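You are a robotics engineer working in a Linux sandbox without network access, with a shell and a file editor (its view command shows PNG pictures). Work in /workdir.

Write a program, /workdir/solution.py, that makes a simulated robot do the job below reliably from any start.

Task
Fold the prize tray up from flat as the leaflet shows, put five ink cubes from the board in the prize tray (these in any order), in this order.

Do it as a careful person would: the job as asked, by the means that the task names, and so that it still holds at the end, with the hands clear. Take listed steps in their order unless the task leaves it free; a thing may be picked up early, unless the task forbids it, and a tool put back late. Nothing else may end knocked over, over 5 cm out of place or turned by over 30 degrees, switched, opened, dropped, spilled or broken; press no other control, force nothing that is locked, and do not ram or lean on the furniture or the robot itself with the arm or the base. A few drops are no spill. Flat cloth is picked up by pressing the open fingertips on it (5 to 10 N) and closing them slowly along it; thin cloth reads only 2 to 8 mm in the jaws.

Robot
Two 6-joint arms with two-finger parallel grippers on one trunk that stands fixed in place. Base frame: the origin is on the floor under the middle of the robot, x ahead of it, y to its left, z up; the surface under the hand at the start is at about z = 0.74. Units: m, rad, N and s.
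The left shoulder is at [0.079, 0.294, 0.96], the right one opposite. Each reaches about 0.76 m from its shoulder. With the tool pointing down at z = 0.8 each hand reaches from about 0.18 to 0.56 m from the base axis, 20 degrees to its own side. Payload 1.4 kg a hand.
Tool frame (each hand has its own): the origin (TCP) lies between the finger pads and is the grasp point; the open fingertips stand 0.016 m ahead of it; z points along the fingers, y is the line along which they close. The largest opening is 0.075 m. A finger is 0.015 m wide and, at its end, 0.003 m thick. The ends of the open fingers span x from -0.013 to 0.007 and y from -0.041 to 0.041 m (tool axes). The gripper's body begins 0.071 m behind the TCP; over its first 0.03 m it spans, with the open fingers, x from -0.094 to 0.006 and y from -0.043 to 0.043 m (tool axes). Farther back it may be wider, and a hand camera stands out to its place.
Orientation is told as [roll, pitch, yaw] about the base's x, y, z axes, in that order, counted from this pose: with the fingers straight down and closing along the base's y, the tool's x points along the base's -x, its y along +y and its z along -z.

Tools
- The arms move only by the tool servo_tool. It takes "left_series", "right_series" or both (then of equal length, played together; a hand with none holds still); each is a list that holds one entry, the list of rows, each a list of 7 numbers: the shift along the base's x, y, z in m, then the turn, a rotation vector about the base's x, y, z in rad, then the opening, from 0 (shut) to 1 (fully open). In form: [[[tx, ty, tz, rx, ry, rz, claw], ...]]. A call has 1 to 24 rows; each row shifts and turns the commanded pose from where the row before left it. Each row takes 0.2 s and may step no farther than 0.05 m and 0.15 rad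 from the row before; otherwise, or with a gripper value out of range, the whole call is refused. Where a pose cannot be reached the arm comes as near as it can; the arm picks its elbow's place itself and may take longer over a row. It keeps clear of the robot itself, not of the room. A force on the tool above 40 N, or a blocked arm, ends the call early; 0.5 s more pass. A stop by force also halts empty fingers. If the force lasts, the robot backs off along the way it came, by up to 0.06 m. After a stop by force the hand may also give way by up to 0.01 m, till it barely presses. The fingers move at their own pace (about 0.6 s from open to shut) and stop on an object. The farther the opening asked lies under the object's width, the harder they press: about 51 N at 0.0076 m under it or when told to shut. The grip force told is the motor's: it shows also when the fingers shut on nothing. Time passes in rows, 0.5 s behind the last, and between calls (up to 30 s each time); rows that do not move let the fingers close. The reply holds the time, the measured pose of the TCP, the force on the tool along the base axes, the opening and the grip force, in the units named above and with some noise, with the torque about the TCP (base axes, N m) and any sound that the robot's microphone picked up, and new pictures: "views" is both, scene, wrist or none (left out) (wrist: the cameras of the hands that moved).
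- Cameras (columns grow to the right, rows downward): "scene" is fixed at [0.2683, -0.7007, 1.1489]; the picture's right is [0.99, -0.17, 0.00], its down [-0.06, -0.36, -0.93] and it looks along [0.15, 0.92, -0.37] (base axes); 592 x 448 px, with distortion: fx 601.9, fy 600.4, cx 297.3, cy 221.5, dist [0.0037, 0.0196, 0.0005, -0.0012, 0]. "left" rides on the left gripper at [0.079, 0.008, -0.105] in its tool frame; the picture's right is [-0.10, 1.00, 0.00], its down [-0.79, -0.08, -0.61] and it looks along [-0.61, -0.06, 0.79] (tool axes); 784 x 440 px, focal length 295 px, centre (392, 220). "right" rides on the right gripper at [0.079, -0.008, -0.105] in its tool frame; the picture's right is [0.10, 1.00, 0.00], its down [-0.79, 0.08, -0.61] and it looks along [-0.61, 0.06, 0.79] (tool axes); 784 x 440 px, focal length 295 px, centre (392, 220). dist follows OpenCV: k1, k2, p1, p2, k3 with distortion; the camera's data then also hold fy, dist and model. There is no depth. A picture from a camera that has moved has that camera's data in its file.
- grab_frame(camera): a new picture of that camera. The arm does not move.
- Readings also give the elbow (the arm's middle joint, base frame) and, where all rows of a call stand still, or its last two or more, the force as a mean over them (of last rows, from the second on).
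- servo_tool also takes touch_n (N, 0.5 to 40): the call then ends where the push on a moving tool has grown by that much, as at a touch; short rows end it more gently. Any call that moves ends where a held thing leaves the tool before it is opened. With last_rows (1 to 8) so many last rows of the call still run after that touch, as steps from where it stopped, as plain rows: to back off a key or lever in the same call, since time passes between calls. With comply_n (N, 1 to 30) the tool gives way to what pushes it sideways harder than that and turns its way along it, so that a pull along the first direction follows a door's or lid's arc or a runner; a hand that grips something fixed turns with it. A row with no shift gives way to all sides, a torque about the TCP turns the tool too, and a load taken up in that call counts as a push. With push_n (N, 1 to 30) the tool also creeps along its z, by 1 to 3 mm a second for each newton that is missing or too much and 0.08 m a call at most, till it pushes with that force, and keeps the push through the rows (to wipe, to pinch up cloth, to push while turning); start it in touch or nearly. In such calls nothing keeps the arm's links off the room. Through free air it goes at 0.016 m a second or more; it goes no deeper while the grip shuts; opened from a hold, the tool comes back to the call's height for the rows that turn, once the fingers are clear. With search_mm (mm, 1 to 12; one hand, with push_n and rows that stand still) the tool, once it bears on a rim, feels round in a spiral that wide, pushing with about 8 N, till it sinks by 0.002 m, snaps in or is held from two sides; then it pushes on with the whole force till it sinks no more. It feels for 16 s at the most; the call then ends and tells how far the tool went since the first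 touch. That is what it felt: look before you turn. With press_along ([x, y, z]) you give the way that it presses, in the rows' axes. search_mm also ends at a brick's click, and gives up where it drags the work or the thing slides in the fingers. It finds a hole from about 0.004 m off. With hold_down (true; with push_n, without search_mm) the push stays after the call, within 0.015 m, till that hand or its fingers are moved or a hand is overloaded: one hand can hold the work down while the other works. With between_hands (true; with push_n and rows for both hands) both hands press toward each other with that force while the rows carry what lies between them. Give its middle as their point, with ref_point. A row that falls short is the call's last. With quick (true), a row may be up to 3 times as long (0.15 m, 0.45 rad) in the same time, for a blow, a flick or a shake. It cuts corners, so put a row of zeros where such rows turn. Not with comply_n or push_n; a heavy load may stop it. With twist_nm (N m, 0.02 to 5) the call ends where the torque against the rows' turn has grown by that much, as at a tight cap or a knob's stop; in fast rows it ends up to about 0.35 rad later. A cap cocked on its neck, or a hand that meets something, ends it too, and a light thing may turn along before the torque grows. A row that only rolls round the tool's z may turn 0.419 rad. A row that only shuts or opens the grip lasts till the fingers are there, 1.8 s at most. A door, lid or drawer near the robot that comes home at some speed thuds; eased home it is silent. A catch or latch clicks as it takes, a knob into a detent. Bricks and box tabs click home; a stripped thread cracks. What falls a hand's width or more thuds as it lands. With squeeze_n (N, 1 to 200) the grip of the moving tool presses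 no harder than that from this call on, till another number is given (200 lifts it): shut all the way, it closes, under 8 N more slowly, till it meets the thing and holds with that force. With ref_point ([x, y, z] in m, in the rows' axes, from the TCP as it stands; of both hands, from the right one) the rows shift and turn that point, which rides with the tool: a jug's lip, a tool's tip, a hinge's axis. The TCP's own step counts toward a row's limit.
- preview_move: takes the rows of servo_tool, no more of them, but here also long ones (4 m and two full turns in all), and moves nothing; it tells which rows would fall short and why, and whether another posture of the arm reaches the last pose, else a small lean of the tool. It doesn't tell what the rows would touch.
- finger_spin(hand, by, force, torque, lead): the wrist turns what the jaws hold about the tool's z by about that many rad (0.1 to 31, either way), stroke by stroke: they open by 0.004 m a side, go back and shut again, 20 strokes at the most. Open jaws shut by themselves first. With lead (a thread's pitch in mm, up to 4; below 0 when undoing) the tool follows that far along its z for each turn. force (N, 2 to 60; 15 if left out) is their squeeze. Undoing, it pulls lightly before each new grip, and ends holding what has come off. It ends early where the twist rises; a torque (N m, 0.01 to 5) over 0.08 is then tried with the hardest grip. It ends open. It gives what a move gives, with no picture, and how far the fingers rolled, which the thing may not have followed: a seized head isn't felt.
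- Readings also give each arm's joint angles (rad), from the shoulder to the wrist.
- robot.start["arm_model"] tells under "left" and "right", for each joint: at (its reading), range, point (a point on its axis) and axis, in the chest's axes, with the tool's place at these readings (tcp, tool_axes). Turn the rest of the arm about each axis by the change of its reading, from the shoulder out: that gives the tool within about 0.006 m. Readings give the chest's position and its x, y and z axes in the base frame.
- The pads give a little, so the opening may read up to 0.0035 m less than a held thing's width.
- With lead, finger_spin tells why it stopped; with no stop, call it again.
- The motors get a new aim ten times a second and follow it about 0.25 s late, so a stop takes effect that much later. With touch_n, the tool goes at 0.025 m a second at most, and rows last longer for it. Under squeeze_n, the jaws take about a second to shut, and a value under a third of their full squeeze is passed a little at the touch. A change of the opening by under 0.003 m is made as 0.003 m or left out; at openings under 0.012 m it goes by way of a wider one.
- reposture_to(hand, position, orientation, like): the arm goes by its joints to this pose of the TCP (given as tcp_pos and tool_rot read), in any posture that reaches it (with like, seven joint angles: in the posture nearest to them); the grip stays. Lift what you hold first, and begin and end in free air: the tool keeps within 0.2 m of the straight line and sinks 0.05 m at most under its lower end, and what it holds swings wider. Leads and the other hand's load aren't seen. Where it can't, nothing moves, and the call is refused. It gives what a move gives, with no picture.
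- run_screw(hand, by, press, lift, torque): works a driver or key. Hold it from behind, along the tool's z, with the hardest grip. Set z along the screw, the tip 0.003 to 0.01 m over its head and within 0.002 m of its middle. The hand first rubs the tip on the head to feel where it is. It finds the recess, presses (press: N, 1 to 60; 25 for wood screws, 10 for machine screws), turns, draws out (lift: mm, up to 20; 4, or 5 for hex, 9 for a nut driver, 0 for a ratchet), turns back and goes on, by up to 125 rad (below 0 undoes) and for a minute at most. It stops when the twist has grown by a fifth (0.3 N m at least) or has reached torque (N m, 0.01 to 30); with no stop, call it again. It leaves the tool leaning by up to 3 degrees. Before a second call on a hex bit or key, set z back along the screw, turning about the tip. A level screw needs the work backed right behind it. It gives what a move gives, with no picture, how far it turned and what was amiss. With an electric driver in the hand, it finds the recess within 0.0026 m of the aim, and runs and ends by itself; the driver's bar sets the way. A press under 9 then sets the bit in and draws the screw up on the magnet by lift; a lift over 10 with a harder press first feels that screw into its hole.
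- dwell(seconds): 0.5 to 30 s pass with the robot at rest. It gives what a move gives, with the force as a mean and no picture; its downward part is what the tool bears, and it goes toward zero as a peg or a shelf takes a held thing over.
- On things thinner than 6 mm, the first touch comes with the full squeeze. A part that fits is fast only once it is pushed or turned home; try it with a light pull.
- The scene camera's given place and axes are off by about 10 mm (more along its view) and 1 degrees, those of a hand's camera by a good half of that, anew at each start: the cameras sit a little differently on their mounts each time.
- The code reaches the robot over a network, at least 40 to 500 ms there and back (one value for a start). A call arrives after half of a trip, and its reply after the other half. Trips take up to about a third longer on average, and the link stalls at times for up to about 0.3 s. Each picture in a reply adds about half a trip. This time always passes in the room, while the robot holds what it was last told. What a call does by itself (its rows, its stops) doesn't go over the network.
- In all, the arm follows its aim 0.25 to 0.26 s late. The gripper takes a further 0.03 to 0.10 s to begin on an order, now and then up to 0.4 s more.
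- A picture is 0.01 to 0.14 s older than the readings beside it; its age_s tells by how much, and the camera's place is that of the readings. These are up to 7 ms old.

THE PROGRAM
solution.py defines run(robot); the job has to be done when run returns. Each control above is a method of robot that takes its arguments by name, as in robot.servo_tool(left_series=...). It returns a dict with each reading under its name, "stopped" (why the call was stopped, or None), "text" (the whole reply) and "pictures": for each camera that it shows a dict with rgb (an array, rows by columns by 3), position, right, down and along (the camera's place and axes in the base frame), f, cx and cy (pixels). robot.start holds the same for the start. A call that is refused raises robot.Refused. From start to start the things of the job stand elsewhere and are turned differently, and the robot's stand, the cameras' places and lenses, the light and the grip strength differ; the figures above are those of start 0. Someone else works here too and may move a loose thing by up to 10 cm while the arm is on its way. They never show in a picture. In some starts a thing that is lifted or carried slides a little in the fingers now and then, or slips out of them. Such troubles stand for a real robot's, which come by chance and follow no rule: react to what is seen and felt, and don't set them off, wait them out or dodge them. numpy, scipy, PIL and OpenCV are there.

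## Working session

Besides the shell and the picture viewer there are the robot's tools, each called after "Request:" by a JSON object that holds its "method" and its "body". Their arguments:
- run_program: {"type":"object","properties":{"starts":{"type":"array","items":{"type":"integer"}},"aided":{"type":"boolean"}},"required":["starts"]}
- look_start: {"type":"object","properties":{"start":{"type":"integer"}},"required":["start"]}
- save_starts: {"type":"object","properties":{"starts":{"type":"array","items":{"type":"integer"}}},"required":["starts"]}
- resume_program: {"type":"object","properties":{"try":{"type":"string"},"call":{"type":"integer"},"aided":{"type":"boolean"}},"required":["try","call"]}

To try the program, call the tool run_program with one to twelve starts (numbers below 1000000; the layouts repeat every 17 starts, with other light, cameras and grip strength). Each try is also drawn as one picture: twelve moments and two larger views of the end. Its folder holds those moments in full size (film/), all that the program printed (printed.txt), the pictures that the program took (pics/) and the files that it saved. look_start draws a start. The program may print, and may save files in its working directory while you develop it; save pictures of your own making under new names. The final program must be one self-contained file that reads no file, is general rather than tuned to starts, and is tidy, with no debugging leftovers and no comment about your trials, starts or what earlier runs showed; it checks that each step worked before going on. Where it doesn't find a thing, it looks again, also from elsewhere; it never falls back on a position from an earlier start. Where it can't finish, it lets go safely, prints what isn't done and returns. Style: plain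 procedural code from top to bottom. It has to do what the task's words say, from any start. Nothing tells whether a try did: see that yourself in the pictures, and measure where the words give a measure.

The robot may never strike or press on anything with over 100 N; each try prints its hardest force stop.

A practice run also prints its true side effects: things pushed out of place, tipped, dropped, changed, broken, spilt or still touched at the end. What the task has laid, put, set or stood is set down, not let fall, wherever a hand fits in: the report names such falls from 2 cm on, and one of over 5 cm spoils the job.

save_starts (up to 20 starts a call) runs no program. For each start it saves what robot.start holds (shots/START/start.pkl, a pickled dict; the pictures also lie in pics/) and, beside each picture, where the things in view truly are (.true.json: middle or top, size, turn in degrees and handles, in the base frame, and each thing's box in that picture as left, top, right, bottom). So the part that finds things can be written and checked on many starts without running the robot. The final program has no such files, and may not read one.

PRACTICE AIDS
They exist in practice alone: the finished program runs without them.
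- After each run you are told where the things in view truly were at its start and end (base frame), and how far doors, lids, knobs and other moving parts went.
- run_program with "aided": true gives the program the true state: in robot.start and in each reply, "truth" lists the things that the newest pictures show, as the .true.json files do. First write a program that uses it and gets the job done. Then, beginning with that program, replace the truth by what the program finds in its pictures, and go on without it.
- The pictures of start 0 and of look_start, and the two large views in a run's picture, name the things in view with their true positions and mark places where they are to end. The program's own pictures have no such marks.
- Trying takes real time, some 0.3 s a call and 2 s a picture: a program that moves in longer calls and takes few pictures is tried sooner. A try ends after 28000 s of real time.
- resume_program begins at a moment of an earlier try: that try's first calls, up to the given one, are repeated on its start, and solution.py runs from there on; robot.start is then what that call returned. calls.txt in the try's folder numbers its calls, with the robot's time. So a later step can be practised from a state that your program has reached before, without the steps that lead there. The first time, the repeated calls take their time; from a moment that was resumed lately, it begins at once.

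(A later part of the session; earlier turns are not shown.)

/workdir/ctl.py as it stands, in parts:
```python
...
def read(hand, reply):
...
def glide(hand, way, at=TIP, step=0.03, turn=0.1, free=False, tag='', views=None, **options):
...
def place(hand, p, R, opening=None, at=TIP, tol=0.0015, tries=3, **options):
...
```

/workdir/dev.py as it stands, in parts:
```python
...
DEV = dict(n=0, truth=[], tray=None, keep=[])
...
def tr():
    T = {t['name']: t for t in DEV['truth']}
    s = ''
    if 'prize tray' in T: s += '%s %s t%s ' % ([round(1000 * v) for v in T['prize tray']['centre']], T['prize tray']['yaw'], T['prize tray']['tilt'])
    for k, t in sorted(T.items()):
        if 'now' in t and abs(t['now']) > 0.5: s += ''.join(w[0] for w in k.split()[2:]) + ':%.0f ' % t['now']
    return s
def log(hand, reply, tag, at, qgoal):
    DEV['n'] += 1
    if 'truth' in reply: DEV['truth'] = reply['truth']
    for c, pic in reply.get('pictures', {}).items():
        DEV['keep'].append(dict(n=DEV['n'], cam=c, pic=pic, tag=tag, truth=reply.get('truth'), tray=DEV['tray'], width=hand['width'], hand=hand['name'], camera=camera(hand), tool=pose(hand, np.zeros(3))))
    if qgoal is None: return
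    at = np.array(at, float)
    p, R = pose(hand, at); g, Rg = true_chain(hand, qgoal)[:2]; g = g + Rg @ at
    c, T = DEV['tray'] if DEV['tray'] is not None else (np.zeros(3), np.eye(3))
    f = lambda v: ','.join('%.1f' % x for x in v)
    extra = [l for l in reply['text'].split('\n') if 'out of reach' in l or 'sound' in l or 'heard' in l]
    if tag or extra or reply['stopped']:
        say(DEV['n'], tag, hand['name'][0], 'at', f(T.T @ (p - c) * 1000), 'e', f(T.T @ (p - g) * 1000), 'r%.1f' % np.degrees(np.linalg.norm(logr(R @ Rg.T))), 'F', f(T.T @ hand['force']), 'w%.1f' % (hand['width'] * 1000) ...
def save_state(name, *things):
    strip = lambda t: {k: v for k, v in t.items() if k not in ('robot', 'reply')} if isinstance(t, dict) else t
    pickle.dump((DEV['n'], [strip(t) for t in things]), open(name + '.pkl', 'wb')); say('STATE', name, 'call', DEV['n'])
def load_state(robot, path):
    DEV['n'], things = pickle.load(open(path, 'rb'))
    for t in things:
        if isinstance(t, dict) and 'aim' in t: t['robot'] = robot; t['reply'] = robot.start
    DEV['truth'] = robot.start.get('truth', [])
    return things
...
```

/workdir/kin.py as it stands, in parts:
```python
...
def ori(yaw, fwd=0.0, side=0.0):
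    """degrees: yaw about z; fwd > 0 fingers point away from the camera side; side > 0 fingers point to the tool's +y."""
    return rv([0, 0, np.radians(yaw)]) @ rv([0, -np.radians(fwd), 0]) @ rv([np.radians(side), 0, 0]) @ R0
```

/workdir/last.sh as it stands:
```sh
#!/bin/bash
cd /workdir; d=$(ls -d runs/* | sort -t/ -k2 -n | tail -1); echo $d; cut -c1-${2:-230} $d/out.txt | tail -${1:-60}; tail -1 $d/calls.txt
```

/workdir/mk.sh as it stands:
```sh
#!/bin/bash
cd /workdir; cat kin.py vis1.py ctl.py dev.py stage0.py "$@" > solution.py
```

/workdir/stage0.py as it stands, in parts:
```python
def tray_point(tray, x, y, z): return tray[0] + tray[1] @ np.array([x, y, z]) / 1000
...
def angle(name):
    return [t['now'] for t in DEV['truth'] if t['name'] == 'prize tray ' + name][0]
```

View /workdir/v/a.png

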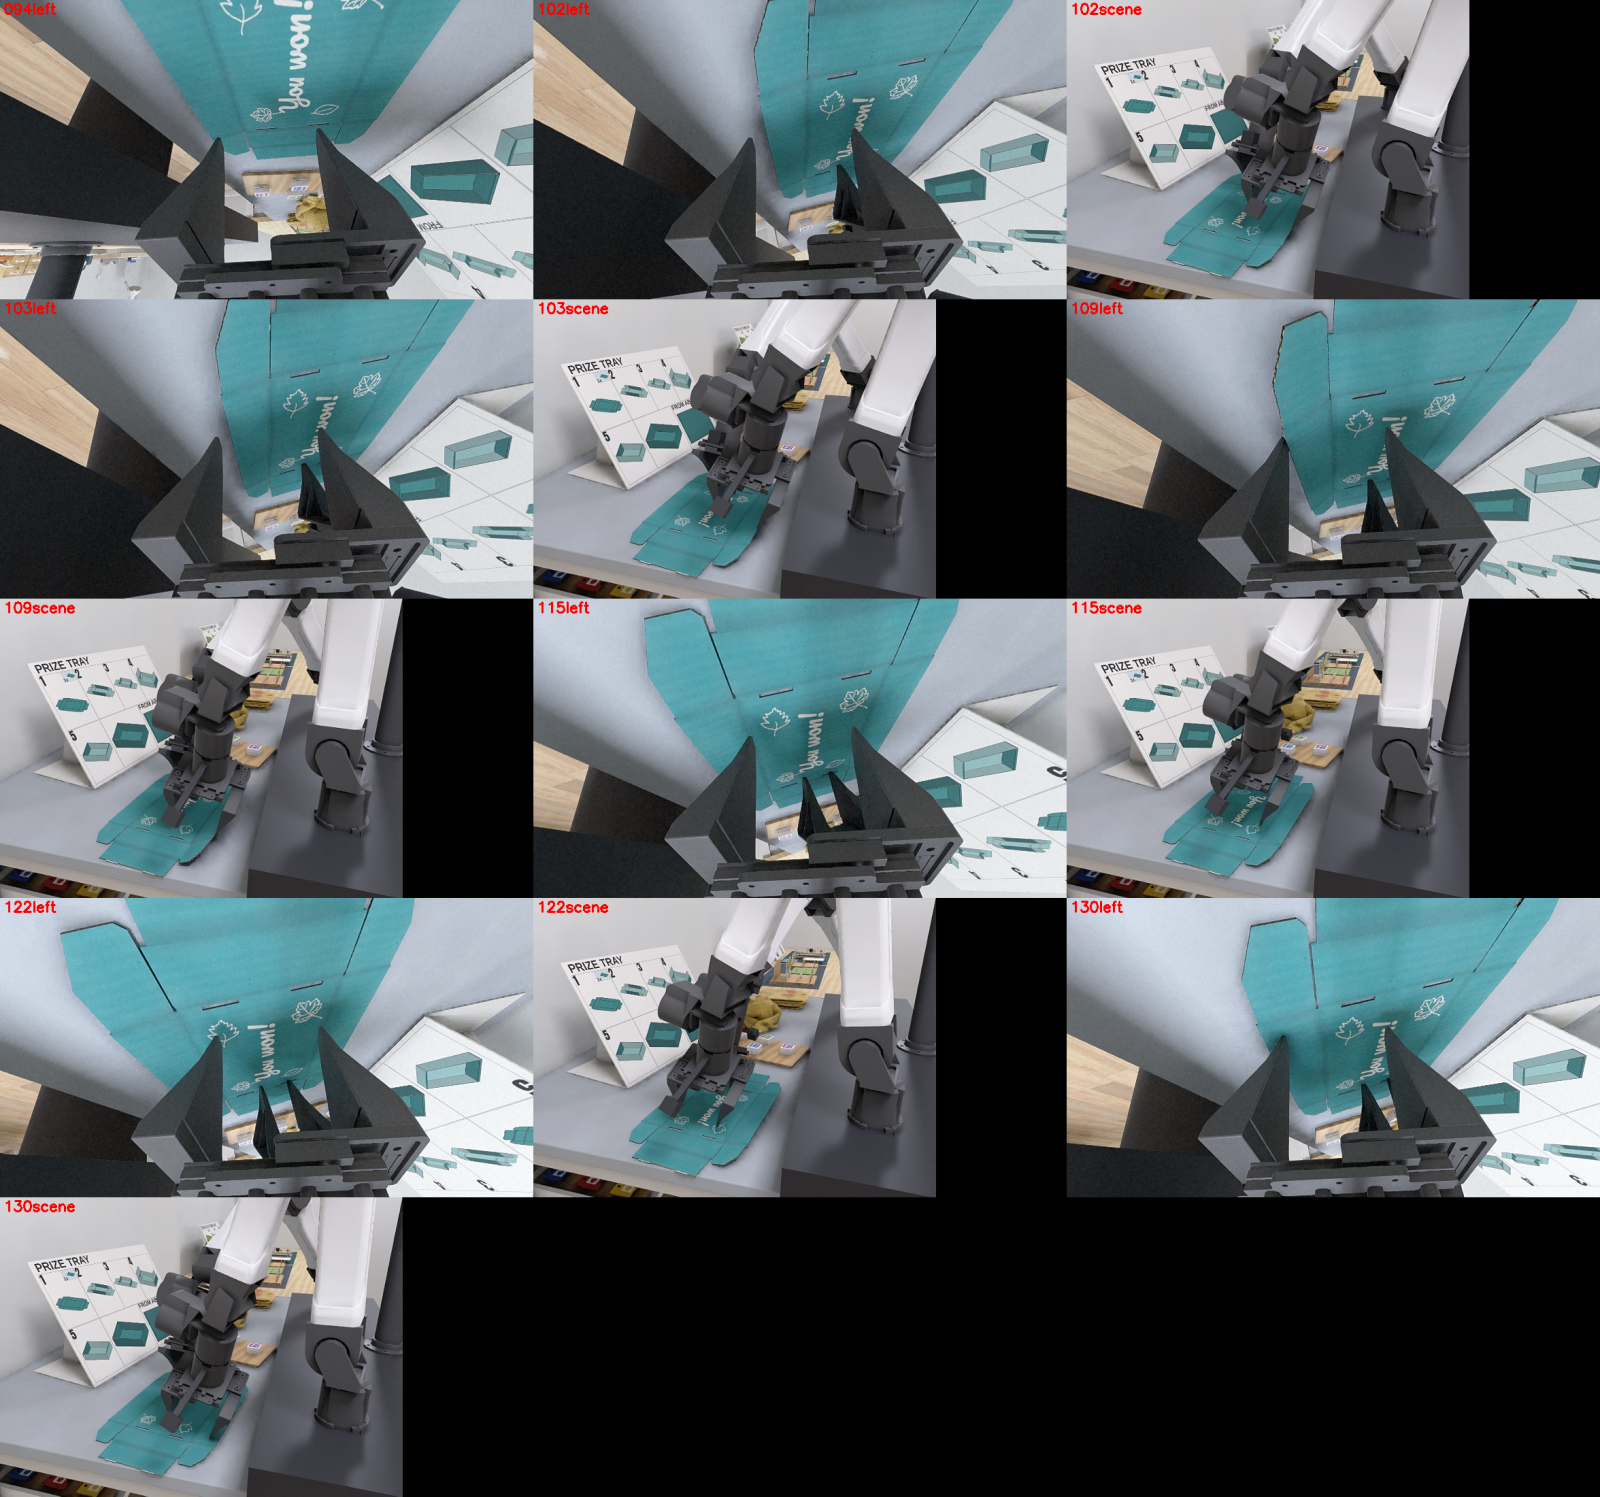

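```bash
cd /workdir
python3 - <<'E'
s=open('dev.py').read()
s=s.replace("    if 'truth' in reply: DEV['truth'] = reply['truth']\n","    if 'truth' in reply: DEV['truth'] = reply['truth']; DEV.setdefault('known', {}).update({t['name']: t for t in reply['truth']})\n")
s=s.replace("""    return s
def log""","""    for k, t in sorted(DEV.get('known', {}).items()):
        if k not in T and 'now' in t and abs(t['now']) > 0.5: s += ''.join(w[0] for w in k.split()[2:]) + ':? '
    return s
def log""")
open('dev.py','w').write(s)
E
cat > e3.py <<'E'
def exp(robot):
    L, R, tray = load_state(robot, '/workdir/runs/008_start3/up.pkl'); DEV['tray'] = tray
    c, T = tray
    c[1] -= 0.004
    W = lambda x, y, z: tray_point(tray, x, y, z)
    place(L, W(-80, 80, 50), T @ ori(-90, 20, 15), 0.074)
    place(R, W(10, -75, 40), T @ ori(80, 25), 0.04)
    place(R, W(10, -75, 12), T @ ori(80, 25), 0.04)
    glide(R, [(W(10, -75, 4),), (None, None, None, [0, 0, -14])], step=0.005, tag='hold')
    w = 0.074; at = np.array([0.006, -w / 2, 0.016]); O = T @ ori(-90, 15, 25); y = 80
    place(L, W(-114, y, 40), O, w, at)
    place(L, W(-114, y, 10), O, w, at)
    glide(L, [(W(-114, y, 3.5),), ()], at, tag='down')
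    def tip(th, r, drop=0):
        return W(-63.3 - r * np.cos(np.radians(th)), y, r * np.sin(np.radians(th)) - drop)
    def push(ths, r, drop, tag, F=(0, 0, 0), **k):
        glide(L, [(tip(t, r, drop), None, None, T @ np.array(F)) for t in ths] + [()], at, step=0.006, tag=tag, **k)
    glide(L, [(W(-101, y, 4), None, None, T @ [2, 0, 0]), ()], at, step=0.004, tag='touch')
    push([20, 25], 40, 5, '25', (3, 0, 2))
    push([30, 35], 40, 5, '35', (3, 0, 2))
    push([40, 45], 40, 5, '45', (3, 0, 2))
    push([50, 60], 38, 5, '60', (3, 0, 2), views='both')
    for th in (75, 90, 105, 120, 135, 150):
        push(range(60, th + 1, 5), 30, 0, 'to%d' % th, views='both' if th in (90, 135) else None)
        push(list(range(th, 14, -15)), 28, 0, '   release')
        if angle('back wall') < 45: break
    robot.dwell(seconds=20); DEV['n'] += 1
    glide(L, [()], at, tag='later', views='both')
    save_state('up', L, R, tray)
E
python3 - <<'E'
s=open('/workdir/stage0.py').read()
s=s.replace("return [t['now'] for t in DEV['truth'] if t['name'] == 'prize tray ' + name][0]","return DEV['known']['prize tray ' + name]['now']")
open('/workdir/stage0.py','w').write(s)
s=open('/workdir/e3.py').read()
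s=s.replace("        if angle('back wall') < 45: break\n","        if angle('back wall') < 10: break\n")
open('/workdir/e3.py','w').write(s)
E
./mk.sh e3.py
```

```text
(no output)
```

Request:
{"method": "resume_program", "body": {"try": "008_start3", "call": 71, "aided": true}}

```text
start 3: the program ran to its end; ended at 143 s after 11 calls; force stops 0; side effects: prize tray is still touched; picture: runs/015_start3/film.png
truly, at the start (base frame, m): prize tray middle [0.371, 0.154, 0.741], turned 85.0 degrees; ink cube middle [0.402, -0.154, 0.76], turned 73.0 degrees; prize tray inside top [0.367, 0.154, 0.742], turned 85.0 degrees; ink cube middle [0.308, -0.213, 0.76], turned 74.0 degrees; ink cube middle [0.324, -0.137, 0.76], turned 80.0 degrees; ink cube middle [0.238, -0.158, 0.76], turned 82.0 degrees; ink cube middle [0.386, -0.23, 0.76], turned 81.0 degrees; prize tray left back ear middle [0.276, 0.041, 0.741], turned to 0.0 degrees (shut 90.0, open 0.0); board middle [0.316, -0.175, 0.745], turned 78.0 degrees; prize tray left outer wall middle [0.36, 0.036, 0.741], turned to 0.0 degrees (shut 90.0, open 0.0); prize tray left wall top middle [0.358, 0.012, 0.741], turned to 0.0 degrees (shut 90.0, open 0.0); prize tray left inner wall middle [0.356, -0.012, 0.741], turned to 0.0 degrees (shut 90.0, open 0.0); prize tray back wall middle [0.286, 0.162, 0.741], turned to 0.0 degrees (shut 90.0, open 0.0); leaf-stamped t-shirt middle [0.398, -0.406, 0.77], its own corners (two of the hem, then the upper outer ends) [[0.417, -0.358, 0.742], [0.412, -0.423, 0.741], [0.415, -0.49, 0.741], [0.359, -0.344, 0.741]], the middle of its top edge [0.387, -0.459, 0.767], 21% lying open; prize tray left front ear middle [0.443, 0.026, 0.741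], turned to 0.0 degrees (shut 90.0, open 0.0); prize tray front wall middle [0.456, 0.146, 0.741], turned to 0.0 degrees (shut 90.0, open 0.0)
truly, at the end (base frame, m): prize tray middle [0.337, 0.156, 0.741], turned 84.0 degrees; prize tray inside top [0.333, 0.156, 0.742], turned 84.0 degrees; ink cube middle [0.308, -0.213, 0.76], turned 74.0 degrees; ink cube middle [0.324, -0.137, 0.76], turned 80.0 degrees; ink cube middle [0.238, -0.158, 0.76], turned 82.0 degrees; ink cube middle [0.386, -0.23, 0.76], turned 81.0 degrees; prize tray left outer wall middle [0.324, 0.039, 0.741], turned to 0.3 degrees (shut 90.0, open 0.0); prize tray right back ear middle [0.267, 0.285, 0.745], turned to 0.0 degrees (shut 90.0, open 0.0); prize tray left wall top middle [0.322, 0.014, 0.741], turned to 0.0 degrees (shut 90.0, open 0.0); prize tray left front ear middle [0.408, 0.026, 0.741], turned to 0.1 degrees (shut 90.0, open 0.0); prize tray left inner wall middle [0.319, -0.009, 0.741], turned to 0.0 degrees (shut 90.0, open 0.0); prize tray back wall middle [0.253, 0.165, 0.746], turned to 11.9 degrees (shut 90.0, open 0.0); prize tray left back ear middle [0.241, 0.045, 0.745], turned to 0.0 degrees (shut 90.0, open 0.0); prize tray right outer wall middle [0.35, 0.273, 0.741], turned to 0.3 degrees (shut 90.0, open 0.0); prize tray front wall middle [0.422, 0.146, 0.741], turned to 0.1 degrees (shut 90.0, open 0.0); prize tray right wall top middle [0.353, 0.297, 0.741], turned to -0.0 degrees (shut 90.0, open 0.0)
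truly, parts that move: prize tray left back ear turns from 90 (shut) to 0 (open) degrees: 0 at the start, 0 to 0 on the way, 0 at the end; prize tray left outer wall turns from 90 (shut) to 0 (open) degrees: 0 at the start, 0 to 0.3 on the way, 0.3 at the end; prize tray left wall top turns from 90 (shut) to 0 (open) degrees: 0 at the start, 0 to 0 on the way, 0 at the end; prize tray left inner wall turns from 90 (shut) to 0 (open) degrees: 0 at the start, 0 to 0 on the way, 0 at the end; prize tray back wall turns from 90 (shut) to 0 (open) degrees: 0 at the start, 0 to 11.9 on the way, 11.9 at the end; prize tray left front ear turns from 90 (shut) to 0 (open) degrees: 0 at the start, 0 to 0.1 on the way, 0.1 at the end; prize tray front wall turns from 90 (shut) to 0 (open) degrees: 0 at the start, 0 to 0.1 on the way, 0.1 at the end; prize tray right outer wall turns from 90 (shut) to 0 (open) degrees: 0.3 at the start, 0.3 to 0.3 on the way, 0.3 at the end
```

```bash
cd /workdir; ./last.sh 40
```

```text
runs/015_start3
80 hold r at 7.9,-75.5,2.8 e -2.1,-0.5,-1.2 r0.5 F -1.4,-1.1,17.9 w39.9  | [337, 156, 741] 84.0 t0 bw:12 
82  l at -117.6,80.8,25.2 e -3.6,0.8,15.1 r0.8 F 0.6,0.8,2.6 w72.9  left hand out of reach, approached as far as the arm can: row 2 (row 2: the arm would meet the robot's body; short by 0.015 m and 0.0 rad) | [337, 156, 741] 84.0 
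ABORT fault [349, 414, 298, 291]
82 142.6 s servo_tool
```

```bash
cd /workdir; sed -i 's/ori(-90, 15, 25); y = 80/ori(-90, 15, 14); y = 80/' e3.py; ./mk.sh e3.py
```

```text
(no output)
```

Request:
{"method": "resume_program", "body": {"try": "008_start3", "call": 71, "aided": true}}

```text
start 3: the program ran to its end; ended at 182 s after 26 calls; force stops 0; side effects: prize tray is still touched; prize tray back is still touched; picture: runs/016_start3/film.png
truly, at the start (base frame, m): prize tray middle [0.371, 0.154, 0.741], turned 85.0 degrees; ink cube middle [0.402, -0.154, 0.76], turned 73.0 degrees; prize tray inside top [0.367, 0.154, 0.742], turned 85.0 degrees; ink cube middle [0.308, -0.213, 0.76], turned 74.0 degrees; ink cube middle [0.324, -0.137, 0.76], turned 80.0 degrees; ink cube middle [0.238, -0.158, 0.76], turned 82.0 degrees; ink cube middle [0.386, -0.23, 0.76], turned 81.0 degrees; prize tray left back ear middle [0.276, 0.041, 0.741], turned to 0.0 degrees (shut 90.0, open 0.0); board middle [0.316, -0.175, 0.745], turned 78.0 degrees; prize tray left outer wall middle [0.36, 0.036, 0.741], turned to 0.0 degrees (shut 90.0, open 0.0); prize tray left wall top middle [0.358, 0.012, 0.741], turned to 0.0 degrees (shut 90.0, open 0.0); prize tray left inner wall middle [0.356, -0.012, 0.741], turned to 0.0 degrees (shut 90.0, open 0.0); prize tray back wall middle [0.286, 0.162, 0.741], turned to 0.0 degrees (shut 90.0, open 0.0); leaf-stamped t-shirt middle [0.398, -0.406, 0.77], its own corners (two of the hem, then the upper outer ends) [[0.417, -0.358, 0.742], [0.412, -0.423, 0.741], [0.415, -0.49, 0.741], [0.359, -0.344, 0.741]], the middle of its top edge [0.387, -0.459, 0.767], 21% lying open; prize tray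 left front ear middle [0.443, 0.026, 0.741], turned to 0.0 degrees (shut 90.0, open 0.0); prize tray front wall middle [0.456, 0.146, 0.741], turned to 0.0 degrees (shut 90.0, open 0.0)
truly, at the end (base frame, m): prize tray middle [0.339, 0.157, 0.741], turned 83.0 degrees; prize tray inside top [0.335, 0.157, 0.742], turned 83.0 degrees; ink cube middle [0.308, -0.213, 0.76], turned 74.0 degrees; ink cube middle [0.238, -0.158, 0.76], turned 82.0 degrees; prize tray left outer wall middle [0.325, 0.04, 0.741], turned to 0.2 degrees (shut 90.0, open 0.0); prize tray right back ear middle [0.27, 0.287, 0.744], turned to 0.0 degrees (shut 90.0, open 0.0); prize tray left wall top middle [0.322, 0.015, 0.741], turned to 0.0 degrees (shut 90.0, open 0.0); prize tray right outer wall middle [0.353, 0.274, 0.741], turned to 0.3 degrees (shut 90.0, open 0.0); prize tray back wall middle [0.254, 0.167, 0.744], turned to 7.3 degrees (shut 90.0, open 0.0); prize tray left front ear middle [0.408, 0.026, 0.741], turned to 0.1 degrees (shut 90.0, open 0.0); prize tray left inner wall middle [0.319, -0.008, 0.741], turned to -0.0 degrees (shut 90.0, open 0.0); prize tray right wall top middle [0.356, 0.298, 0.741], turned to -0.0 degrees (shut 90.0, open 0.0); prize tray left back ear middle [0.241, 0.047, 0.744], turned to 0.0 degrees (shut 90.0, open 0.0); prize tray front wall middle [0.424, 0.146, 0.741], turned to 0.1 degrees (shut 90.0, open 0.0); prize tray right inner wall middle [0.359, 0.322, 0.741], turned to -0.0 degrees (shut 90.0, open 0.0); prize tray right front ear middle [0.437, 0.267, 0.741], turned to 0.1 degrees (shut 90.0, open 0.0)
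truly, parts that move: prize tray left back ear turns from 90 (shut) to 0 (open) degrees: 0 at the start, 0 to 0 on the way, 0 at the end; prize tray left outer wall turns from 90 (shut) to 0 (open) degrees: 0 at the start, 0 to 0.3 on the way, 0.2 at the end; prize tray left wall top turns from 90 (shut) to 0 (open) degrees: 0 at the start, 0 to 0 on the way, 0 at the end; prize tray left inner wall turns from 90 (shut) to 0 (open) degrees: 0 at the start, 0 to 0 on the way, -0 at the end; prize tray back wall turns from 90 (shut) to 0 (open) degrees: 0 at the start, 0 to 34.8 on the way, 7.3 at the end; prize tray left front ear turns from 90 (shut) to 0 (open) degrees: 0 at the start, 0 to 0.1 on the way, 0.1 at the end; prize tray front wall turns from 90 (shut) to 0 (open) degrees: 0 at the start, 0 to 0.1 on the way, 0.1 at the end; prize tray right outer wall turns from 90 (shut) to 0 (open) degrees: 0.3 at the start, 0.3 to 0.3 on the way, 0.3 at the end
```

```bash
cd /workdir; ./last.sh 40
```

```text
runs/016_start3
81 hold r at 8.7,-74.0,3.0 e -1.3,1.0,-1.0 r0.3 F 0.6,-1.5,18.2 w39.9  | [337, 156, 741] 84.0 t0 bw:12 
88 down l at -117.2,80.4,3.3 e -3.2,0.4,-0.2 r0.8 F -1.2,1.3,2.7 w72.9  | [337, 156, 741] 84.0 t0 bw:12 
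89 touch l at -104.1,80.9,4.2 e -3.1,0.9,0.2 r0.7 F -4.5,0.1,0.3 w73.2  | [337, 156, 741] 84.0 t0 bw:12 
90 25 l at -100.5,80.8,14.0 e -0.9,0.8,2.1 r0.9 F -3.7,0.0,-3.6 w73.2  | [337, 156, 741] 84.0 t0 bw:26 
91 35 l at -97.2,81.0,20.4 e -1.1,1.0,2.5 r0.8 F -2.6,-0.2,-3.8 w73.2  | [338, 156, 741] 84.0 t0 bw:35 
92 45 l at -77.9,78.1,30.3 e 13.7,-1.9,7.0 r2.2 F -0.4,-0.9,-2.1 w72.9  | [339, 156, 741] 83.0 t0 bw:14 
93 60 l at -61.9,77.3,35.3 e 20.4,-2.7,7.4 r3.7 F -2.6,-0.4,-0.2 w72.9  | [339, 156, 741] 83.0 t0 bw:14 
94 to75 l at -72.4,80.3,28.9 e -1.4,0.3,-0.1 r0.3 F -3.0,-1.5,-0.4 w72.9  | [339, 156, 741] 83.0 t0 bw:14 
95    release l at -92.4,79.9,7.9 e -2.1,-0.1,0.6 r0.6 F -0.5,0.6,2.6 w72.9  | [339, 156, 741] 83.0 t0 bw:8 
97 later l at -92.6,79.9,7.5 e -2.2,-0.1,0.3 r0.5 F 0.8,1.1,2.5 w72.9  | [339, 157, 741] 83.0 t0 bw:7 
STATE up call 97
97 182.0 s servo_tool
```

```bash
cd /workdir; python3 - <<'E'
s=open('/workdir/e3.py').read()
a=s.index("    push([20, 25]"); b=s.index("    for th in (75")
s=s[:a]+"""    for x, z in ((-100, 10), (-96, 15), (-91, 18), (-85, 20), (-78, 22)):
        glide(L, [(W(x, y, z), None, None, T @ [3, 0, 0]), ()], at, step=0.004, tag='x%d' % x)
"""+s[b:]
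s=s.replace("range(60, th + 1, 5), 30, 0","range(60, th + 1, 5), 27, 0").replace("14, -15)), 28, 0","29, -15)), 30, 0")
open('/workdir/e3.py','w').write(s)
E
./mk.sh e3.py
```

```text
(no output)
```

Request:
{"method": "resume_program", "body": {"try": "008_start3", "call": 71, "aided": true}}

```text
start 3: the program ran to its end; ended at 220 s after 36 calls; force stops 0; side effects: prize tray is still touched; picture: runs/017_start3/film.png
truly, at the start (base frame, m): prize tray middle [0.371, 0.154, 0.741], turned 85.0 degrees; ink cube middle [0.402, -0.154, 0.76], turned 73.0 degrees; prize tray inside top [0.367, 0.154, 0.742], turned 85.0 degrees; ink cube middle [0.308, -0.213, 0.76], turned 74.0 degrees; ink cube middle [0.324, -0.137, 0.76], turned 80.0 degrees; ink cube middle [0.238, -0.158, 0.76], turned 82.0 degrees; ink cube middle [0.386, -0.23, 0.76], turned 81.0 degrees; prize tray left back ear middle [0.276, 0.041, 0.741], turned to 0.0 degrees (shut 90.0, open 0.0); board middle [0.316, -0.175, 0.745], turned 78.0 degrees; prize tray left outer wall middle [0.36, 0.036, 0.741], turned to 0.0 degrees (shut 90.0, open 0.0); prize tray left wall top middle [0.358, 0.012, 0.741], turned to 0.0 degrees (shut 90.0, open 0.0); prize tray left inner wall middle [0.356, -0.012, 0.741], turned to 0.0 degrees (shut 90.0, open 0.0); prize tray back wall middle [0.286, 0.162, 0.741], turned to 0.0 degrees (shut 90.0, open 0.0); leaf-stamped t-shirt middle [0.398, -0.406, 0.77], its own corners (two of the hem, then the upper outer ends) [[0.417, -0.358, 0.742], [0.412, -0.423, 0.741], [0.415, -0.49, 0.741], [0.359, -0.344, 0.741]], the middle of its top edge [0.387, -0.459, 0.767], 21% lying open; prize tray left front ear middle [0.443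, 0.026, 0.741], turned to 0.0 degrees (shut 90.0, open 0.0); prize tray front wall middle [0.456, 0.146, 0.741], turned to 0.0 degrees (shut 90.0, open 0.0)
truly, at the end (base frame, m): prize tray middle [0.342, 0.157, 0.741], turned 82.0 degrees; ink cube middle [0.402, -0.154, 0.76], turned 73.0 degrees; prize tray inside top [0.338, 0.158, 0.742], turned 82.0 degrees; ink cube middle [0.308, -0.213, 0.76], turned 74.0 degrees; ink cube middle [0.238, -0.158, 0.76], turned 82.0 degrees; prize tray left outer wall middle [0.325, 0.04, 0.741], turned to 0.2 degrees (shut 90.0, open 0.0); prize tray right back ear middle [0.276, 0.289, 0.746], turned to 0.0 degrees (shut 90.0, open 0.0); prize tray left wall top middle [0.322, 0.016, 0.741], turned to -0.0 degrees (shut 90.0, open 0.0); prize tray back wall middle [0.258, 0.169, 0.747], turned to 15.4 degrees (shut 90.0, open 0.0); prize tray right outer wall middle [0.358, 0.274, 0.741], turned to 0.3 degrees (shut 90.0, open 0.0); prize tray left front ear middle [0.408, 0.025, 0.741], turned to 0.2 degrees (shut 90.0, open 0.0); prize tray left inner wall middle [0.318, -0.007, 0.741], turned to -0.0 degrees (shut 90.0, open 0.0); prize tray right wall top middle [0.362, 0.298, 0.741], turned to -0.0 degrees (shut 90.0, open 0.0); prize tray left back ear middle [0.242, 0.049, 0.746], turned to 0.0 degrees (shut 90.0, open 0.0); prize tray front wall middle [0.426, 0.145, 0.741], turned to 0.0 degrees (shut 90.0, open 0.0); prize tray right inner wall middle [0.365, 0.322, 0.741], turned to -0.0 degrees (shut 90.0, open 0.0)
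truly, parts that move: prize tray left back ear turns from 90 (shut) to 0 (open) degrees: 0 at the start, 0 to 0 on the way, 0 at the end; prize tray left outer wall turns from 90 (shut) to 0 (open) degrees: 0 at the start, 0 to 0.3 on the way, 0.2 at the end; prize tray left wall top turns from 90 (shut) to 0 (open) degrees: 0 at the start, 0 to 0 on the way, -0 at the end; prize tray left inner wall turns from 90 (shut) to 0 (open) degrees: 0 at the start, 0 to 0 on the way, -0 at the end; prize tray back wall turns from 90 (shut) to 0 (open) degrees: 0 at the start, 0 to 34.3 on the way, 15.4 at the end; prize tray left front ear turns from 90 (shut) to 0 (open) degrees: 0 at the start, 0 to 0.2 on the way, 0.2 at the end; prize tray front wall turns from 90 (shut) to 0 (open) degrees: 0 at the start, 0 to 0.1 on the way, 0 at the end; prize tray right outer wall turns from 90 (shut) to 0 (open) degrees: 0.3 at the start, 0.3 to 0.3 on the way, 0.3 at the end
```

```bash
cd /workdir; ./last.sh 40
```

```text
runs/017_start3
80 hold r at 10.1,-75.9,3.0 e 0.1,-0.9,-1.0 r0.3 F -1.3,0.7,16.7 w39.9  | [337, 156, 741] 84.0 t0 bw:12 
87 down l at -112.3,79.1,4.1 e 1.7,-0.9,0.6 r0.5 F -0.2,-0.3,1.8 w72.9  | [337, 156, 741] 84.0 t0 bw:12 
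88 touch l at -103.9,79.2,2.7 e -2.9,-0.8,-1.3 r1.0 F -4.7,-0.6,0.8 w73.2  | [337, 156, 741] 84.0 t0 bw:12 
89 x-100 l at -100.6,79.4,11.2 e -0.6,-0.6,1.2 r1.0 F -2.9,-0.4,-3.0 w73.2  | [338, 156, 741] 84.0 t0 bw:23 
90 x-96 l at -98.5,79.7,14.8 e -2.5,-0.3,-0.2 r1.2 F -2.7,-0.6,-3.5 w73.2  | [338, 156, 741] 84.0 t0 bw:28 
91 x-91 l at -97.1,80.0,17.3 e -6.1,-0.0,-0.8 r1.6 F -7.2,0.2,-0.9 w73.2  | [338, 156, 741] 83.0 t0 bw:31 
92 x-85 l at -95.0,81.6,18.0 e -10.0,1.6,-2.0 r2.4 F -6.0,1.4,-0.7 w73.2  | [339, 156, 741] 83.0 t0 bw:33 
93 x-78 l at -92.7,82.7,18.4 e -14.7,2.7,-3.6 r3.2 F -5.6,0.2,0.3 w73.2  | [341, 157, 741] 82.0 t0 bw:33 
94 to75 l at -92.2,83.0,19.4 e -21.9,3.0,-6.7 r4.2 F -6.1,-1.0,0.1 w73.2  | [341, 157, 741] 82.0 t0 bw:34 
95    release l at -87.6,78.6,14.7 e 1.7,-1.4,-0.2 r0.3 F 0.9,0.4,1.0 w72.9  | [341, 157, 741] 82.0 t0 bw:15 
96 to90 l at -59.3,78.8,27.3 e 4.0,-1.2,0.2 r0.6 F -2.1,-1.0,0.9 w72.9  | [341, 157, 741] 82.0 t0 bw:15 
97    release l at -87.2,78.6,15.6 e 2.1,-1.4,0.6 r0.4 F 0.9,2.2,2.4 w72.9  | [341, 157, 741] 82.0 t0 bw:15 
98 to105 l at -53.8,79.5,25.9 e 2.5,-0.5,-0.3 r0.6 F -4.0,-1.2,0.5 w72.9  | [341, 157, 741] 82.0 t0 bw:15 
99    release l at -86.9,78.6,14.9 e 2.4,-1.4,-0.1 r0.5 F 0.5,1.4,2.7 w72.9  | [341, 157, 741] 82.0 t0 bw:15 
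100 to120 l at -47.0,78.1,23.3 e 2.8,-1.9,-0.1 r0.4 F -2.1,-0.2,0.3 w72.9  | [341, 157, 741] 82.0 t0 bw:? 
101    release l at -86.8,77.9,16.6 e 2.5,-2.1,1.7 r0.3 F 0.2,1.8,1.7 w72.9  | [341, 157, 741] 82.0 t0 bw:15 
102 to135 l at -42.3,77.5,19.0 e 1.9,-2.5,-0.1 r0.4 F -3.4,0.1,2.4 w72.9  | [342, 157, 741] 82.0 t0 bw:? 
103    release l at -87.0,77.5,15.6 e 2.3,-2.5,0.6 r0.4 F 0.3,0.6,1.8 w72.9  | [342, 157, 741] 82.0 t0 bw:15 
104 to150 l at -37.3,76.9,14.4 e 2.6,-3.1,0.9 r0.5 F -3.1,-0.8,0.9 w72.9  | [342, 157, 741] 82.0 t0 bw:? 
105    release l at -86.3,77.2,16.9 e 2.9,-2.8,1.9 r0.5 F 0.1,1.4,2.7 w72.9  | [342, 157, 741] 82.0 t0 bw:15 
107 later l at -87.7,77.5,16.3 e 1.5,-2.5,1.3 r0.3 F -0.0,0.3,1.5 w72.9  | [342, 157, 741] 82.0 t0 bw:15 
STATE up call 107
107 219.2 s servo_tool
```

```bash
cd /workdir; python3 - <<'E'
s=open('/workdir/e3.py').read()
a=s.index("    for x, z in"); b=s.index("    robot.dwell")
s=s[:a]+"""    for th in range(20, 100, 4):
        r = 44 if th < 60 else 44 - (th - 60) / 3
        glide(L, [(tip(th, r, 6) + T @ [0.002, 0, 0], None, None, T @ [3, 0, 0.5])], at, step=0.004, tag='th%d' % th, views='both' if 35 < th < 50 else None)
        if th > 30 and angle('back wall') < 20: break
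    else:
        for th in (90, 105, 120, 135, 150):
            push(range(60, th + 1, 5), 28, 0, 'to%d' % th, views='both' if th in (90, 135) else None)
            push(list(range(th, 29, -15)), 28, 0, '   release')
"""+s[b:]
open('/workdir/e3.py','w').write(s)
E
./mk.sh e3.py
```

```text
(no output)
```

Request:
{"method": "resume_program", "body": {"try": "008_start3", "call": 71, "aided": true}}

```text
start 3: the program ran to its end; ended at 178 s after 26 calls; force stops 0; side effects: prize tray is still touched; picture: runs/018_start3/film.png
truly, at the start (base frame, m): prize tray middle [0.371, 0.154, 0.741], turned 85.0 degrees; ink cube middle [0.402, -0.154, 0.76], turned 73.0 degrees; prize tray inside top [0.367, 0.154, 0.742], turned 85.0 degrees; ink cube middle [0.308, -0.213, 0.76], turned 74.0 degrees; ink cube middle [0.324, -0.137, 0.76], turned 80.0 degrees; ink cube middle [0.238, -0.158, 0.76], turned 82.0 degrees; ink cube middle [0.386, -0.23, 0.76], turned 81.0 degrees; prize tray left back ear middle [0.276, 0.041, 0.741], turned to 0.0 degrees (shut 90.0, open 0.0); board middle [0.316, -0.175, 0.745], turned 78.0 degrees; prize tray left outer wall middle [0.36, 0.036, 0.741], turned to 0.0 degrees (shut 90.0, open 0.0); prize tray left wall top middle [0.358, 0.012, 0.741], turned to 0.0 degrees (shut 90.0, open 0.0); prize tray left inner wall middle [0.356, -0.012, 0.741], turned to 0.0 degrees (shut 90.0, open 0.0); prize tray back wall middle [0.286, 0.162, 0.741], turned to 0.0 degrees (shut 90.0, open 0.0); leaf-stamped t-shirt middle [0.398, -0.406, 0.77], its own corners (two of the hem, then the upper outer ends) [[0.417, -0.358, 0.742], [0.412, -0.423, 0.741], [0.415, -0.49, 0.741], [0.359, -0.344, 0.741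]], the middle of its top edge [0.387, -0.459, 0.767], 21% lying open; prize tray left front ear middle [0.443, 0.026, 0.741], turned to 0.0 degrees (shut 90.0, open 0.0); prize tray front wall middle [0.456, 0.146, 0.741], turned to 0.0 degrees (shut 90.0, open 0.0)
truly, at the end (base frame, m): prize tray middle [0.339, 0.157, 0.741], turned 83.0 degrees; ink cube middle [0.402, -0.154, 0.76], turned 73.0 degrees; prize tray inside top [0.335, 0.157, 0.742], turned 83.0 degrees; ink cube middle [0.308, -0.213, 0.76], turned 74.0 degrees; ink cube middle [0.238, -0.158, 0.76], turned 82.0 degrees; ink cube middle [0.386, -0.23, 0.76], turned 81.0 degrees; prize tray left outer wall middle [0.325, 0.039, 0.741], turned to 0.3 degrees (shut 90.0, open 0.0); prize tray left wall top middle [0.322, 0.015, 0.741], turned to 0.0 degrees (shut 90.0, open 0.0); prize tray right back ear middle [0.27, 0.287, 0.746], turned to 0.0 degrees (shut 90.0, open 0.0); prize tray right outer wall middle [0.352, 0.274, 0.741], turned to 0.2 degrees (shut 90.0, open 0.0); prize tray left inner wall middle [0.319, -0.008, 0.741], turned to -0.0 degrees (shut 90.0, open 0.0); prize tray left front ear middle [0.408, 0.027, 0.741], turned to 0.2 degrees (shut 90.0, open 0.0); prize tray back wall middle [0.254, 0.166, 0.746], turned to 14.1 degrees (shut 90.0, open 0.0); prize tray right wall top middle [0.355, 0.298, 0.741], turned to -0.0 degrees (shut 90.0, open 0.0); prize tray left back ear middle [0.242, 0.046, 0.746], turned to 0.0 degrees (shut 90.0, open 0.0); prize tray front wall middle [0.424, 0.147, 0.741], turned to 0.0 degrees (shut 90.0, open 0.0)
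truly, parts that move: prize tray left back ear turns from 90 (shut) to 0 (open) degrees: 0 at the start, 0 to 0 on the way, 0 at the end; prize tray left outer wall turns from 90 (shut) to 0 (open) degrees: 0 at the start, 0 to 0.3 on the way, 0.3 at the end; prize tray left wall top turns from 90 (shut) to 0 (open) degrees: 0 at the start, 0 to 0 on the way, 0 at the end; prize tray left inner wall turns from 90 (shut) to 0 (open) degrees: 0 at the start, 0 to 0 on the way, -0 at the end; prize tray back wall turns from 90 (shut) to 0 (open) degrees: 0 at the start, 0 to 33.1 on the way, 14.1 at the end; prize tray left front ear turns from 90 (shut) to 0 (open) degrees: 0 at the start, 0 to 0.2 on the way, 0.2 at the end; prize tray front wall turns from 90 (shut) to 0 (open) degrees: 0 at the start, 0 to 0.1 on the way, 0 at the end; prize tray right outer wall turns from 90 (shut) to 0 (open) degrees: 0.3 at the start, 0.2 to 0.3 on the way, 0.2 at the end
```

```bash
cd /workdir; ./last.sh 40
```

```text
runs/018_start3
81 hold r at 8.9,-78.0,2.8 e -1.1,-3.0,-1.2 r0.7 F -1.9,-4.2,18.7 w39.9  | [337, 156, 741] 84.0 t0 bw:12 
88 down l at -117.0,80.0,3.3 e -3.0,0.0,-0.2 r0.9 F 0.5,-0.3,1.9 w72.9  | [337, 156, 741] 84.0 t0 bw:12 
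89 touch l at -103.8,80.9,3.1 e -2.8,0.9,-0.9 r0.9 F -4.3,0.3,0.7 w73.2  | [337, 156, 741] 84.0 t0 bw:12 
90 th20 l at -101.9,79.9,10.9 e 0.8,-0.1,1.8 r0.7 F -2.9,1.5,-3.6 w73.2  | [338, 156, 741] 84.0 t0 bw:22 
91 th24 l at -100.4,80.4,13.9 e 1.1,0.4,2.0 r0.6 F -0.6,0.1,-2.4 w73.2  | [338, 156, 741] 84.0 t0 bw:26 
92 th28 l at -99.1,80.4,16.3 e 1.0,0.4,1.6 r0.6 F -1.9,1.2,-3.5 w73.2  | [338, 156, 741] 84.0 t0 bw:30 
93 th32 l at -98.5,80.4,18.4 e 0.1,0.4,1.1 r0.6 F -2.9,0.5,-3.8 w73.2  | [338, 156, 741] 84.0 t0 bw:32 
94 th36 l at -97.7,80.6,20.0 e -0.8,0.6,0.1 r0.7 F -2.2,0.7,-3.8 w73.2  | [338, 156, 741] 84.0 t0 bw:33 
95 th40 l at -93.3,80.4,25.0 e 1.7,0.4,2.7 r0.8 F -0.8,-1.2,-3.6 w72.9  | [338, 156, 741] 83.0 t0 bw:14 
97 later l at -79.3,79.4,29.4 e 15.7,-0.6,7.1 r2.8 F -0.2,-1.0,-1.4 w72.9  | [339, 157, 741] 83.0 t0 bw:14 
STATE up call 97
97 177.7 s servo_tool
```

```bash
cd /workdir; cut -c1-200 runs/008_start3/out.txt | tail -22; python3 - <<'E'
s=open('/workdir/e3.py').read()
s=s.replace("[0, 0, -14]","[0, 0, -25]").replace("T @ [3, 0, 0.5])], at, step=0.004, tag='th%d' % th, views='both' if 35 < th < 50 else None)","T @ [6, 0, 2] * min(1, (100 - th) / 40))], at, step=0.004, tag='th%d' % th, views='both' if th in (48, 80) else None)")
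s=s.replace("range(20, 100, 4)","range(16, 100, 8)")
open('/workdir/e3.py','w').write(s)
E
./mk.sh e3.py
```

```text
variant 6 12 0.12 0 2
33 close l at -44.1,0.0,1.8 e -2.1,0.0,-0.2 r0.8 F 1.0,-0.4,9.5 w61.2  | [366, 154, 741] 85.0 t0 
34 arc l at -45.0,0.4,-0.1 e 1.1,0.4,-2.1 r0.4 F 0.6,-0.8,8.0 w43.5  | [363, 154, 741] 85.0 t0 
reloc 130 [363.8 154.3 739.7] [ 0.4 -0.1 -5.3]
variant 10 16 0.12 0 3
41 close l at -49.9,0.2,1.7 e -7.9,0.2,-0.3 r1.4 F 2.6,0.6,16.8 w58.2  | [360, 154, 741] 85.0 t0 
42 arc l at -51.5,-0.1,-1.2 e -2.4,-0.1,-3.2 r1.1 F 1.1,-0.3,9.0 w37.2  | [356, 154, 741] 84.0 t0 
reloc 132 [356.7 154.5 739.4] [ 0.4 -0.3 -5.6]
variant 10 16 0.05 0 3
49 close l at -48.0,0.5,2.0 e -6.0,0.5,-0.0 r1.5 F 3.5,-0.9,17.8 w58.8  | [352, 155, 741] 84.0 t0 
50 arc l at -50.3,0.5,-1.3 e -1.8,0.5,-3.3 r1.1 F -0.8,-0.4,10.9 w37.5  | [349, 154, 741] 84.0 t0 bw:1 
reloc 132 [350.3 155.  739.8] [ 0.5 -0.1 -5.8]
variant 14 20 0.1 0 3
58 close l at -47.9,-0.7,1.6 e -5.9,-0.7,-0.4 r1.9 F 1.5,-0.1,20.0 w61.2  | [342, 155, 741] 84.0 t0 bw:1 
59 arc l at -50.6,-1.1,0.6 e -4.6,-1.1,-1.4 r1.7 F 0.5,0.1,17.4 w54.6  | [342, 155, 741] 84.0 t0 bw:10 
reloc 114 [341.4 159.1 742.6] [ 0.6  0.8 -5.8]
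variant 10 16 0.1 25 3
67 close l at -48.1,5.4,2.2 e -6.0,5.4,0.2 r2.6 F 2.2,1.4,18.1 w57.9  | [333, 156, 741] 84.0 t0 bw:10 
68 arc l at -58.0,5.3,-1.3 e -8.6,5.3,-3.3 r2.0 F -2.8,-1.5,13.0 w39.9  | [338, 156, 745] 84.0 t4 bw:12 
reloc 118 [337.5 160.5 743.5] [ 0.4  0.5 -6.1]
STATE up call 71
```

Request:
{"method": "resume_program", "body": {"try": "008_start3", "call": 71, "aided": true}}

```text
start 3: the program ran to its end; ended at 218 s after 36 calls; force stops 0; side effects: prize tray is still touched; picture: runs/019_start3/film.png
truly, at the start (base frame, m): prize tray middle [0.371, 0.154, 0.741], turned 85.0 degrees; ink cube middle [0.402, -0.154, 0.76], turned 73.0 degrees; prize tray inside top [0.367, 0.154, 0.742], turned 85.0 degrees; ink cube middle [0.308, -0.213, 0.76], turned 74.0 degrees; ink cube middle [0.324, -0.137, 0.76], turned 80.0 degrees; ink cube middle [0.238, -0.158, 0.76], turned 82.0 degrees; ink cube middle [0.386, -0.23, 0.76], turned 81.0 degrees; prize tray left back ear middle [0.276, 0.041, 0.741], turned to 0.0 degrees (shut 90.0, open 0.0); board middle [0.316, -0.175, 0.745], turned 78.0 degrees; prize tray left outer wall middle [0.36, 0.036, 0.741], turned to 0.0 degrees (shut 90.0, open 0.0); prize tray left wall top middle [0.358, 0.012, 0.741], turned to 0.0 degrees (shut 90.0, open 0.0); prize tray left inner wall middle [0.356, -0.012, 0.741], turned to 0.0 degrees (shut 90.0, open 0.0); prize tray back wall middle [0.286, 0.162, 0.741], turned to 0.0 degrees (shut 90.0, open 0.0); leaf-stamped t-shirt middle [0.398, -0.406, 0.77], its own corners (two of the hem, then the upper outer ends) [[0.417, -0.358, 0.742], [0.412, -0.423, 0.741], [0.415, -0.49, 0.741], [0.359, -0.344, 0.741]], the middle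 of its top edge [0.387, -0.459, 0.767], 21% lying open; prize tray left front ear middle [0.443, 0.026, 0.741], turned to 0.0 degrees (shut 90.0, open 0.0); prize tray front wall middle [0.456, 0.146, 0.741], turned to 0.0 degrees (shut 90.0, open 0.0)
truly, at the end (base frame, m): prize tray middle [0.341, 0.157, 0.741], turned 83.0 degrees; ink cube middle [0.402, -0.154, 0.76], turned 73.0 degrees; prize tray inside top [0.337, 0.158, 0.742], turned 83.0 degrees; ink cube middle [0.308, -0.213, 0.76], turned 74.0 degrees; ink cube middle [0.238, -0.158, 0.76], turned 82.0 degrees; prize tray left outer wall middle [0.326, 0.04, 0.741], turned to 0.2 degrees (shut 90.0, open 0.0); prize tray right back ear middle [0.28, 0.288, 0.756], turned to 0.0 degrees (shut 90.0, open 0.0); prize tray left wall top middle [0.323, 0.016, 0.741], turned to -0.0 degrees (shut 90.0, open 0.0); prize tray right outer wall middle [0.356, 0.274, 0.741], turned to 0.3 degrees (shut 90.0, open 0.0); prize tray back wall middle [0.263, 0.168, 0.757], turned to 45.5 degrees (shut 90.0, open 0.0); prize tray left front ear middle [0.409, 0.027, 0.741], turned to 0.1 degrees (shut 90.0, open 0.0); prize tray left inner wall middle [0.32, -0.007, 0.741], turned to -0.0 degrees (shut 90.0, open 0.0); prize tray left back ear middle [0.248, 0.047, 0.756], turned to 0.0 degrees (shut 90.0, open 0.0); prize tray right wall top middle [0.36, 0.299, 0.741], turned to -0.0 degrees (shut 90.0, open 0.0); prize tray front wall middle [0.426, 0.147, 0.741], turned to 0.1 degrees (shut 90.0, open 0.0); prize tray right inner wall middle [0.363, 0.322, 0.741], turned to -0.0 degrees (shut 90.0, open 0.0)
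truly, parts that move: prize tray left back ear turns from 90 (shut) to 0 (open) degrees: 0 at the start, 0 to 0 on the way, 0 at the end; prize tray left outer wall turns from 90 (shut) to 0 (open) degrees: 0 at the start, 0 to 0.3 on the way, 0.2 at the end; prize tray left wall top turns from 90 (shut) to 0 (open) degrees: 0 at the start, 0 to 0 on the way, -0 at the end; prize tray left inner wall turns from 90 (shut) to 0 (open) degrees: 0 at the start, 0 to 0 on the way, -0 at the end; prize tray back wall turns from 90 (shut) to 0 (open) degrees: 0 at the start, 0 to 81.1 on the way, 45.5 at the end; prize tray left front ear turns from 90 (shut) to 0 (open) degrees: 0 at the start, 0 to 0.1 on the way, 0.1 at the end; prize tray front wall turns from 90 (shut) to 0 (open) degrees: 0 at the start, 0 to 0.1 on the way, 0.1 at the end; prize tray right outer wall turns from 90 (shut) to 0 (open) degrees: 0.3 at the start, 0.2 to 0.3 on the way, 0.3 at the end
```

```bash
cd /workdir; ./last.sh 40
```

```text
runs/019_start3
78 hold r at 5.5,-79.8,-3.8 e -4.5,-4.8,-7.8 r1.1 F -2.9,-3.0,28.4 w39.9  | [337, 156, 741] 84.0 t0 bw:12 
83 down l at -113.2,79.6,5.2 e 0.8,-0.4,1.7 r0.5 F 0.0,-1.2,1.8 w72.9  | [337, 156, 741] 84.0 t0 bw:12 
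84 touch l at -104.1,80.2,4.0 e -3.1,0.2,-0.0 r1.1 F -5.0,-0.1,0.7 w73.2  | [337, 156, 741] 84.0 t0 bw:12 
85 th16 l at -101.6,80.8,8.3 e 2.0,0.8,2.2 r0.4 F -4.6,-0.5,-1.6 w73.5  | [338, 156, 741] 83.0 t0 bw:17 
86 th24 l at -97.9,81.5,15.4 e 3.6,1.5,3.5 r0.8 F -5.3,-0.2,-3.1 w73.5  | [338, 156, 741] 83.0 t0 bw:27 
87 th32 l at -93.4,81.7,22.4 e 5.2,1.7,5.1 r1.1 F -5.4,0.1,-6.4 w73.5  | [339, 156, 741] 83.0 t0 bw:37 
88 th40 l at -88.4,82.0,28.0 e 6.6,2.0,5.7 r1.3 F -4.6,-0.3,-3.6 w73.5  | [339, 156, 741] 83.0 t0 bw:47 
89 th48 l at -82.1,82.2,33.0 e 8.7,2.2,6.3 r1.7 F -4.4,-1.0,-3.3 w73.2  | [339, 156, 741] 83.0 t0 bw:58 
90 th56 l at -70.6,81.7,39.0 e 15.3,1.7,8.5 r3.0 F -5.6,0.1,-0.7 w73.2  | [339, 156, 741] 83.0 t0 bw:75 
91 th64 l at -66.3,81.7,38.9 e 13.7,1.7,6.6 r2.4 F -7.9,-0.7,0.0 w73.2  | [339, 156, 741] 83.0 t0 bw:80 
92 th72 l at -66.2,81.3,36.8 e 7.4,1.3,4.8 r1.5 F -5.3,-0.9,1.0 w73.2  | [340, 156, 741] 83.0 t0 bw:80 
93 th80 l at -66.6,81.1,32.4 e 1.2,1.1,1.6 r0.6 F -4.7,-0.0,1.8 w73.2  | [340, 156, 741] 83.0 t0 bw:78 
94 th88 l at -66.4,81.1,28.6 e -3.9,1.1,-0.1 r1.0 F -5.2,-1.0,1.1 w73.2  | [340, 156, 741] 83.0 t0 bw:78 
95 th96 l at -67.8,81.2,24.2 e -9.8,1.2,-1.6 r2.0 F -4.2,-0.4,1.4 w73.2  | [340, 156, 741] 83.0 t0 bw:75 
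96 to90 l at -77.0,81.9,25.2 e -13.7,1.9,-2.8 r2.5 F -4.9,0.3,0.1 w73.2  | [340, 157, 741] 83.0 t0 bw:63 
97    release l at -89.4,81.3,14.2 e -1.9,1.3,0.2 r0.5 F 0.4,1.3,3.3 w72.9  | [340, 157, 741] 83.0 t0 bw:43 
98 to105 l at -70.4,81.0,23.8 e -14.3,1.0,-3.3 r2.9 F -5.4,-0.7,1.1 w73.2  | [340, 157, 741] 83.0 t0 bw:72 
99    release l at -89.2,81.3,13.9 e -1.7,1.3,-0.1 r0.5 F -0.4,1.0,1.5 w72.9  | [340, 157, 741] 83.0 t0 bw:43 
100 to120 l at -64.4,81.0,23.6 e -15.1,1.0,-0.6 r3.0 F -7.0,-0.4,5.0 w73.2  | [340, 157, 741] 83.0 t0 bw:79 
101    release l at -88.4,80.9,16.0 e -0.8,0.9,2.0 r0.4 F 0.0,0.5,2.2 w72.9  | [340, 157, 741] 83.0 t0 bw:44 
102 to135 l at -62.6,80.3,23.5 e -19.1,0.3,3.7 r4.0 F -6.1,1.2,11.3 w73.2  | [340, 157, 741] 83.0 t0 bw:81 
103    release l at -87.6,81.3,15.1 e -0.1,1.3,1.1 r0.1 F 0.9,0.5,2.5 w72.9  | [341, 157, 741] 83.0 t0 bw:45 
104 to150 l at -60.4,80.9,11.2 e -21.4,0.9,-2.8 r4.6 F -5.6,1.4,2.0 w73.2  | [341, 157, 741] 83.0 t0 bw:81 
105    release l at -86.6,82.0,15.4 e 0.9,2.0,1.4 r0.3 F 1.0,0.9,2.0 w72.9  | [341, 157, 741] 83.0 t0 bw:46 
107 later l at -87.5,81.8,14.9 e 0.0,1.8,0.9 r0.2 F -0.7,1.7,1.9 w72.9  | [341, 157, 741] 83.0 t0 bw:46 
STATE up call 107
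107 218.1 s servo_tool
```

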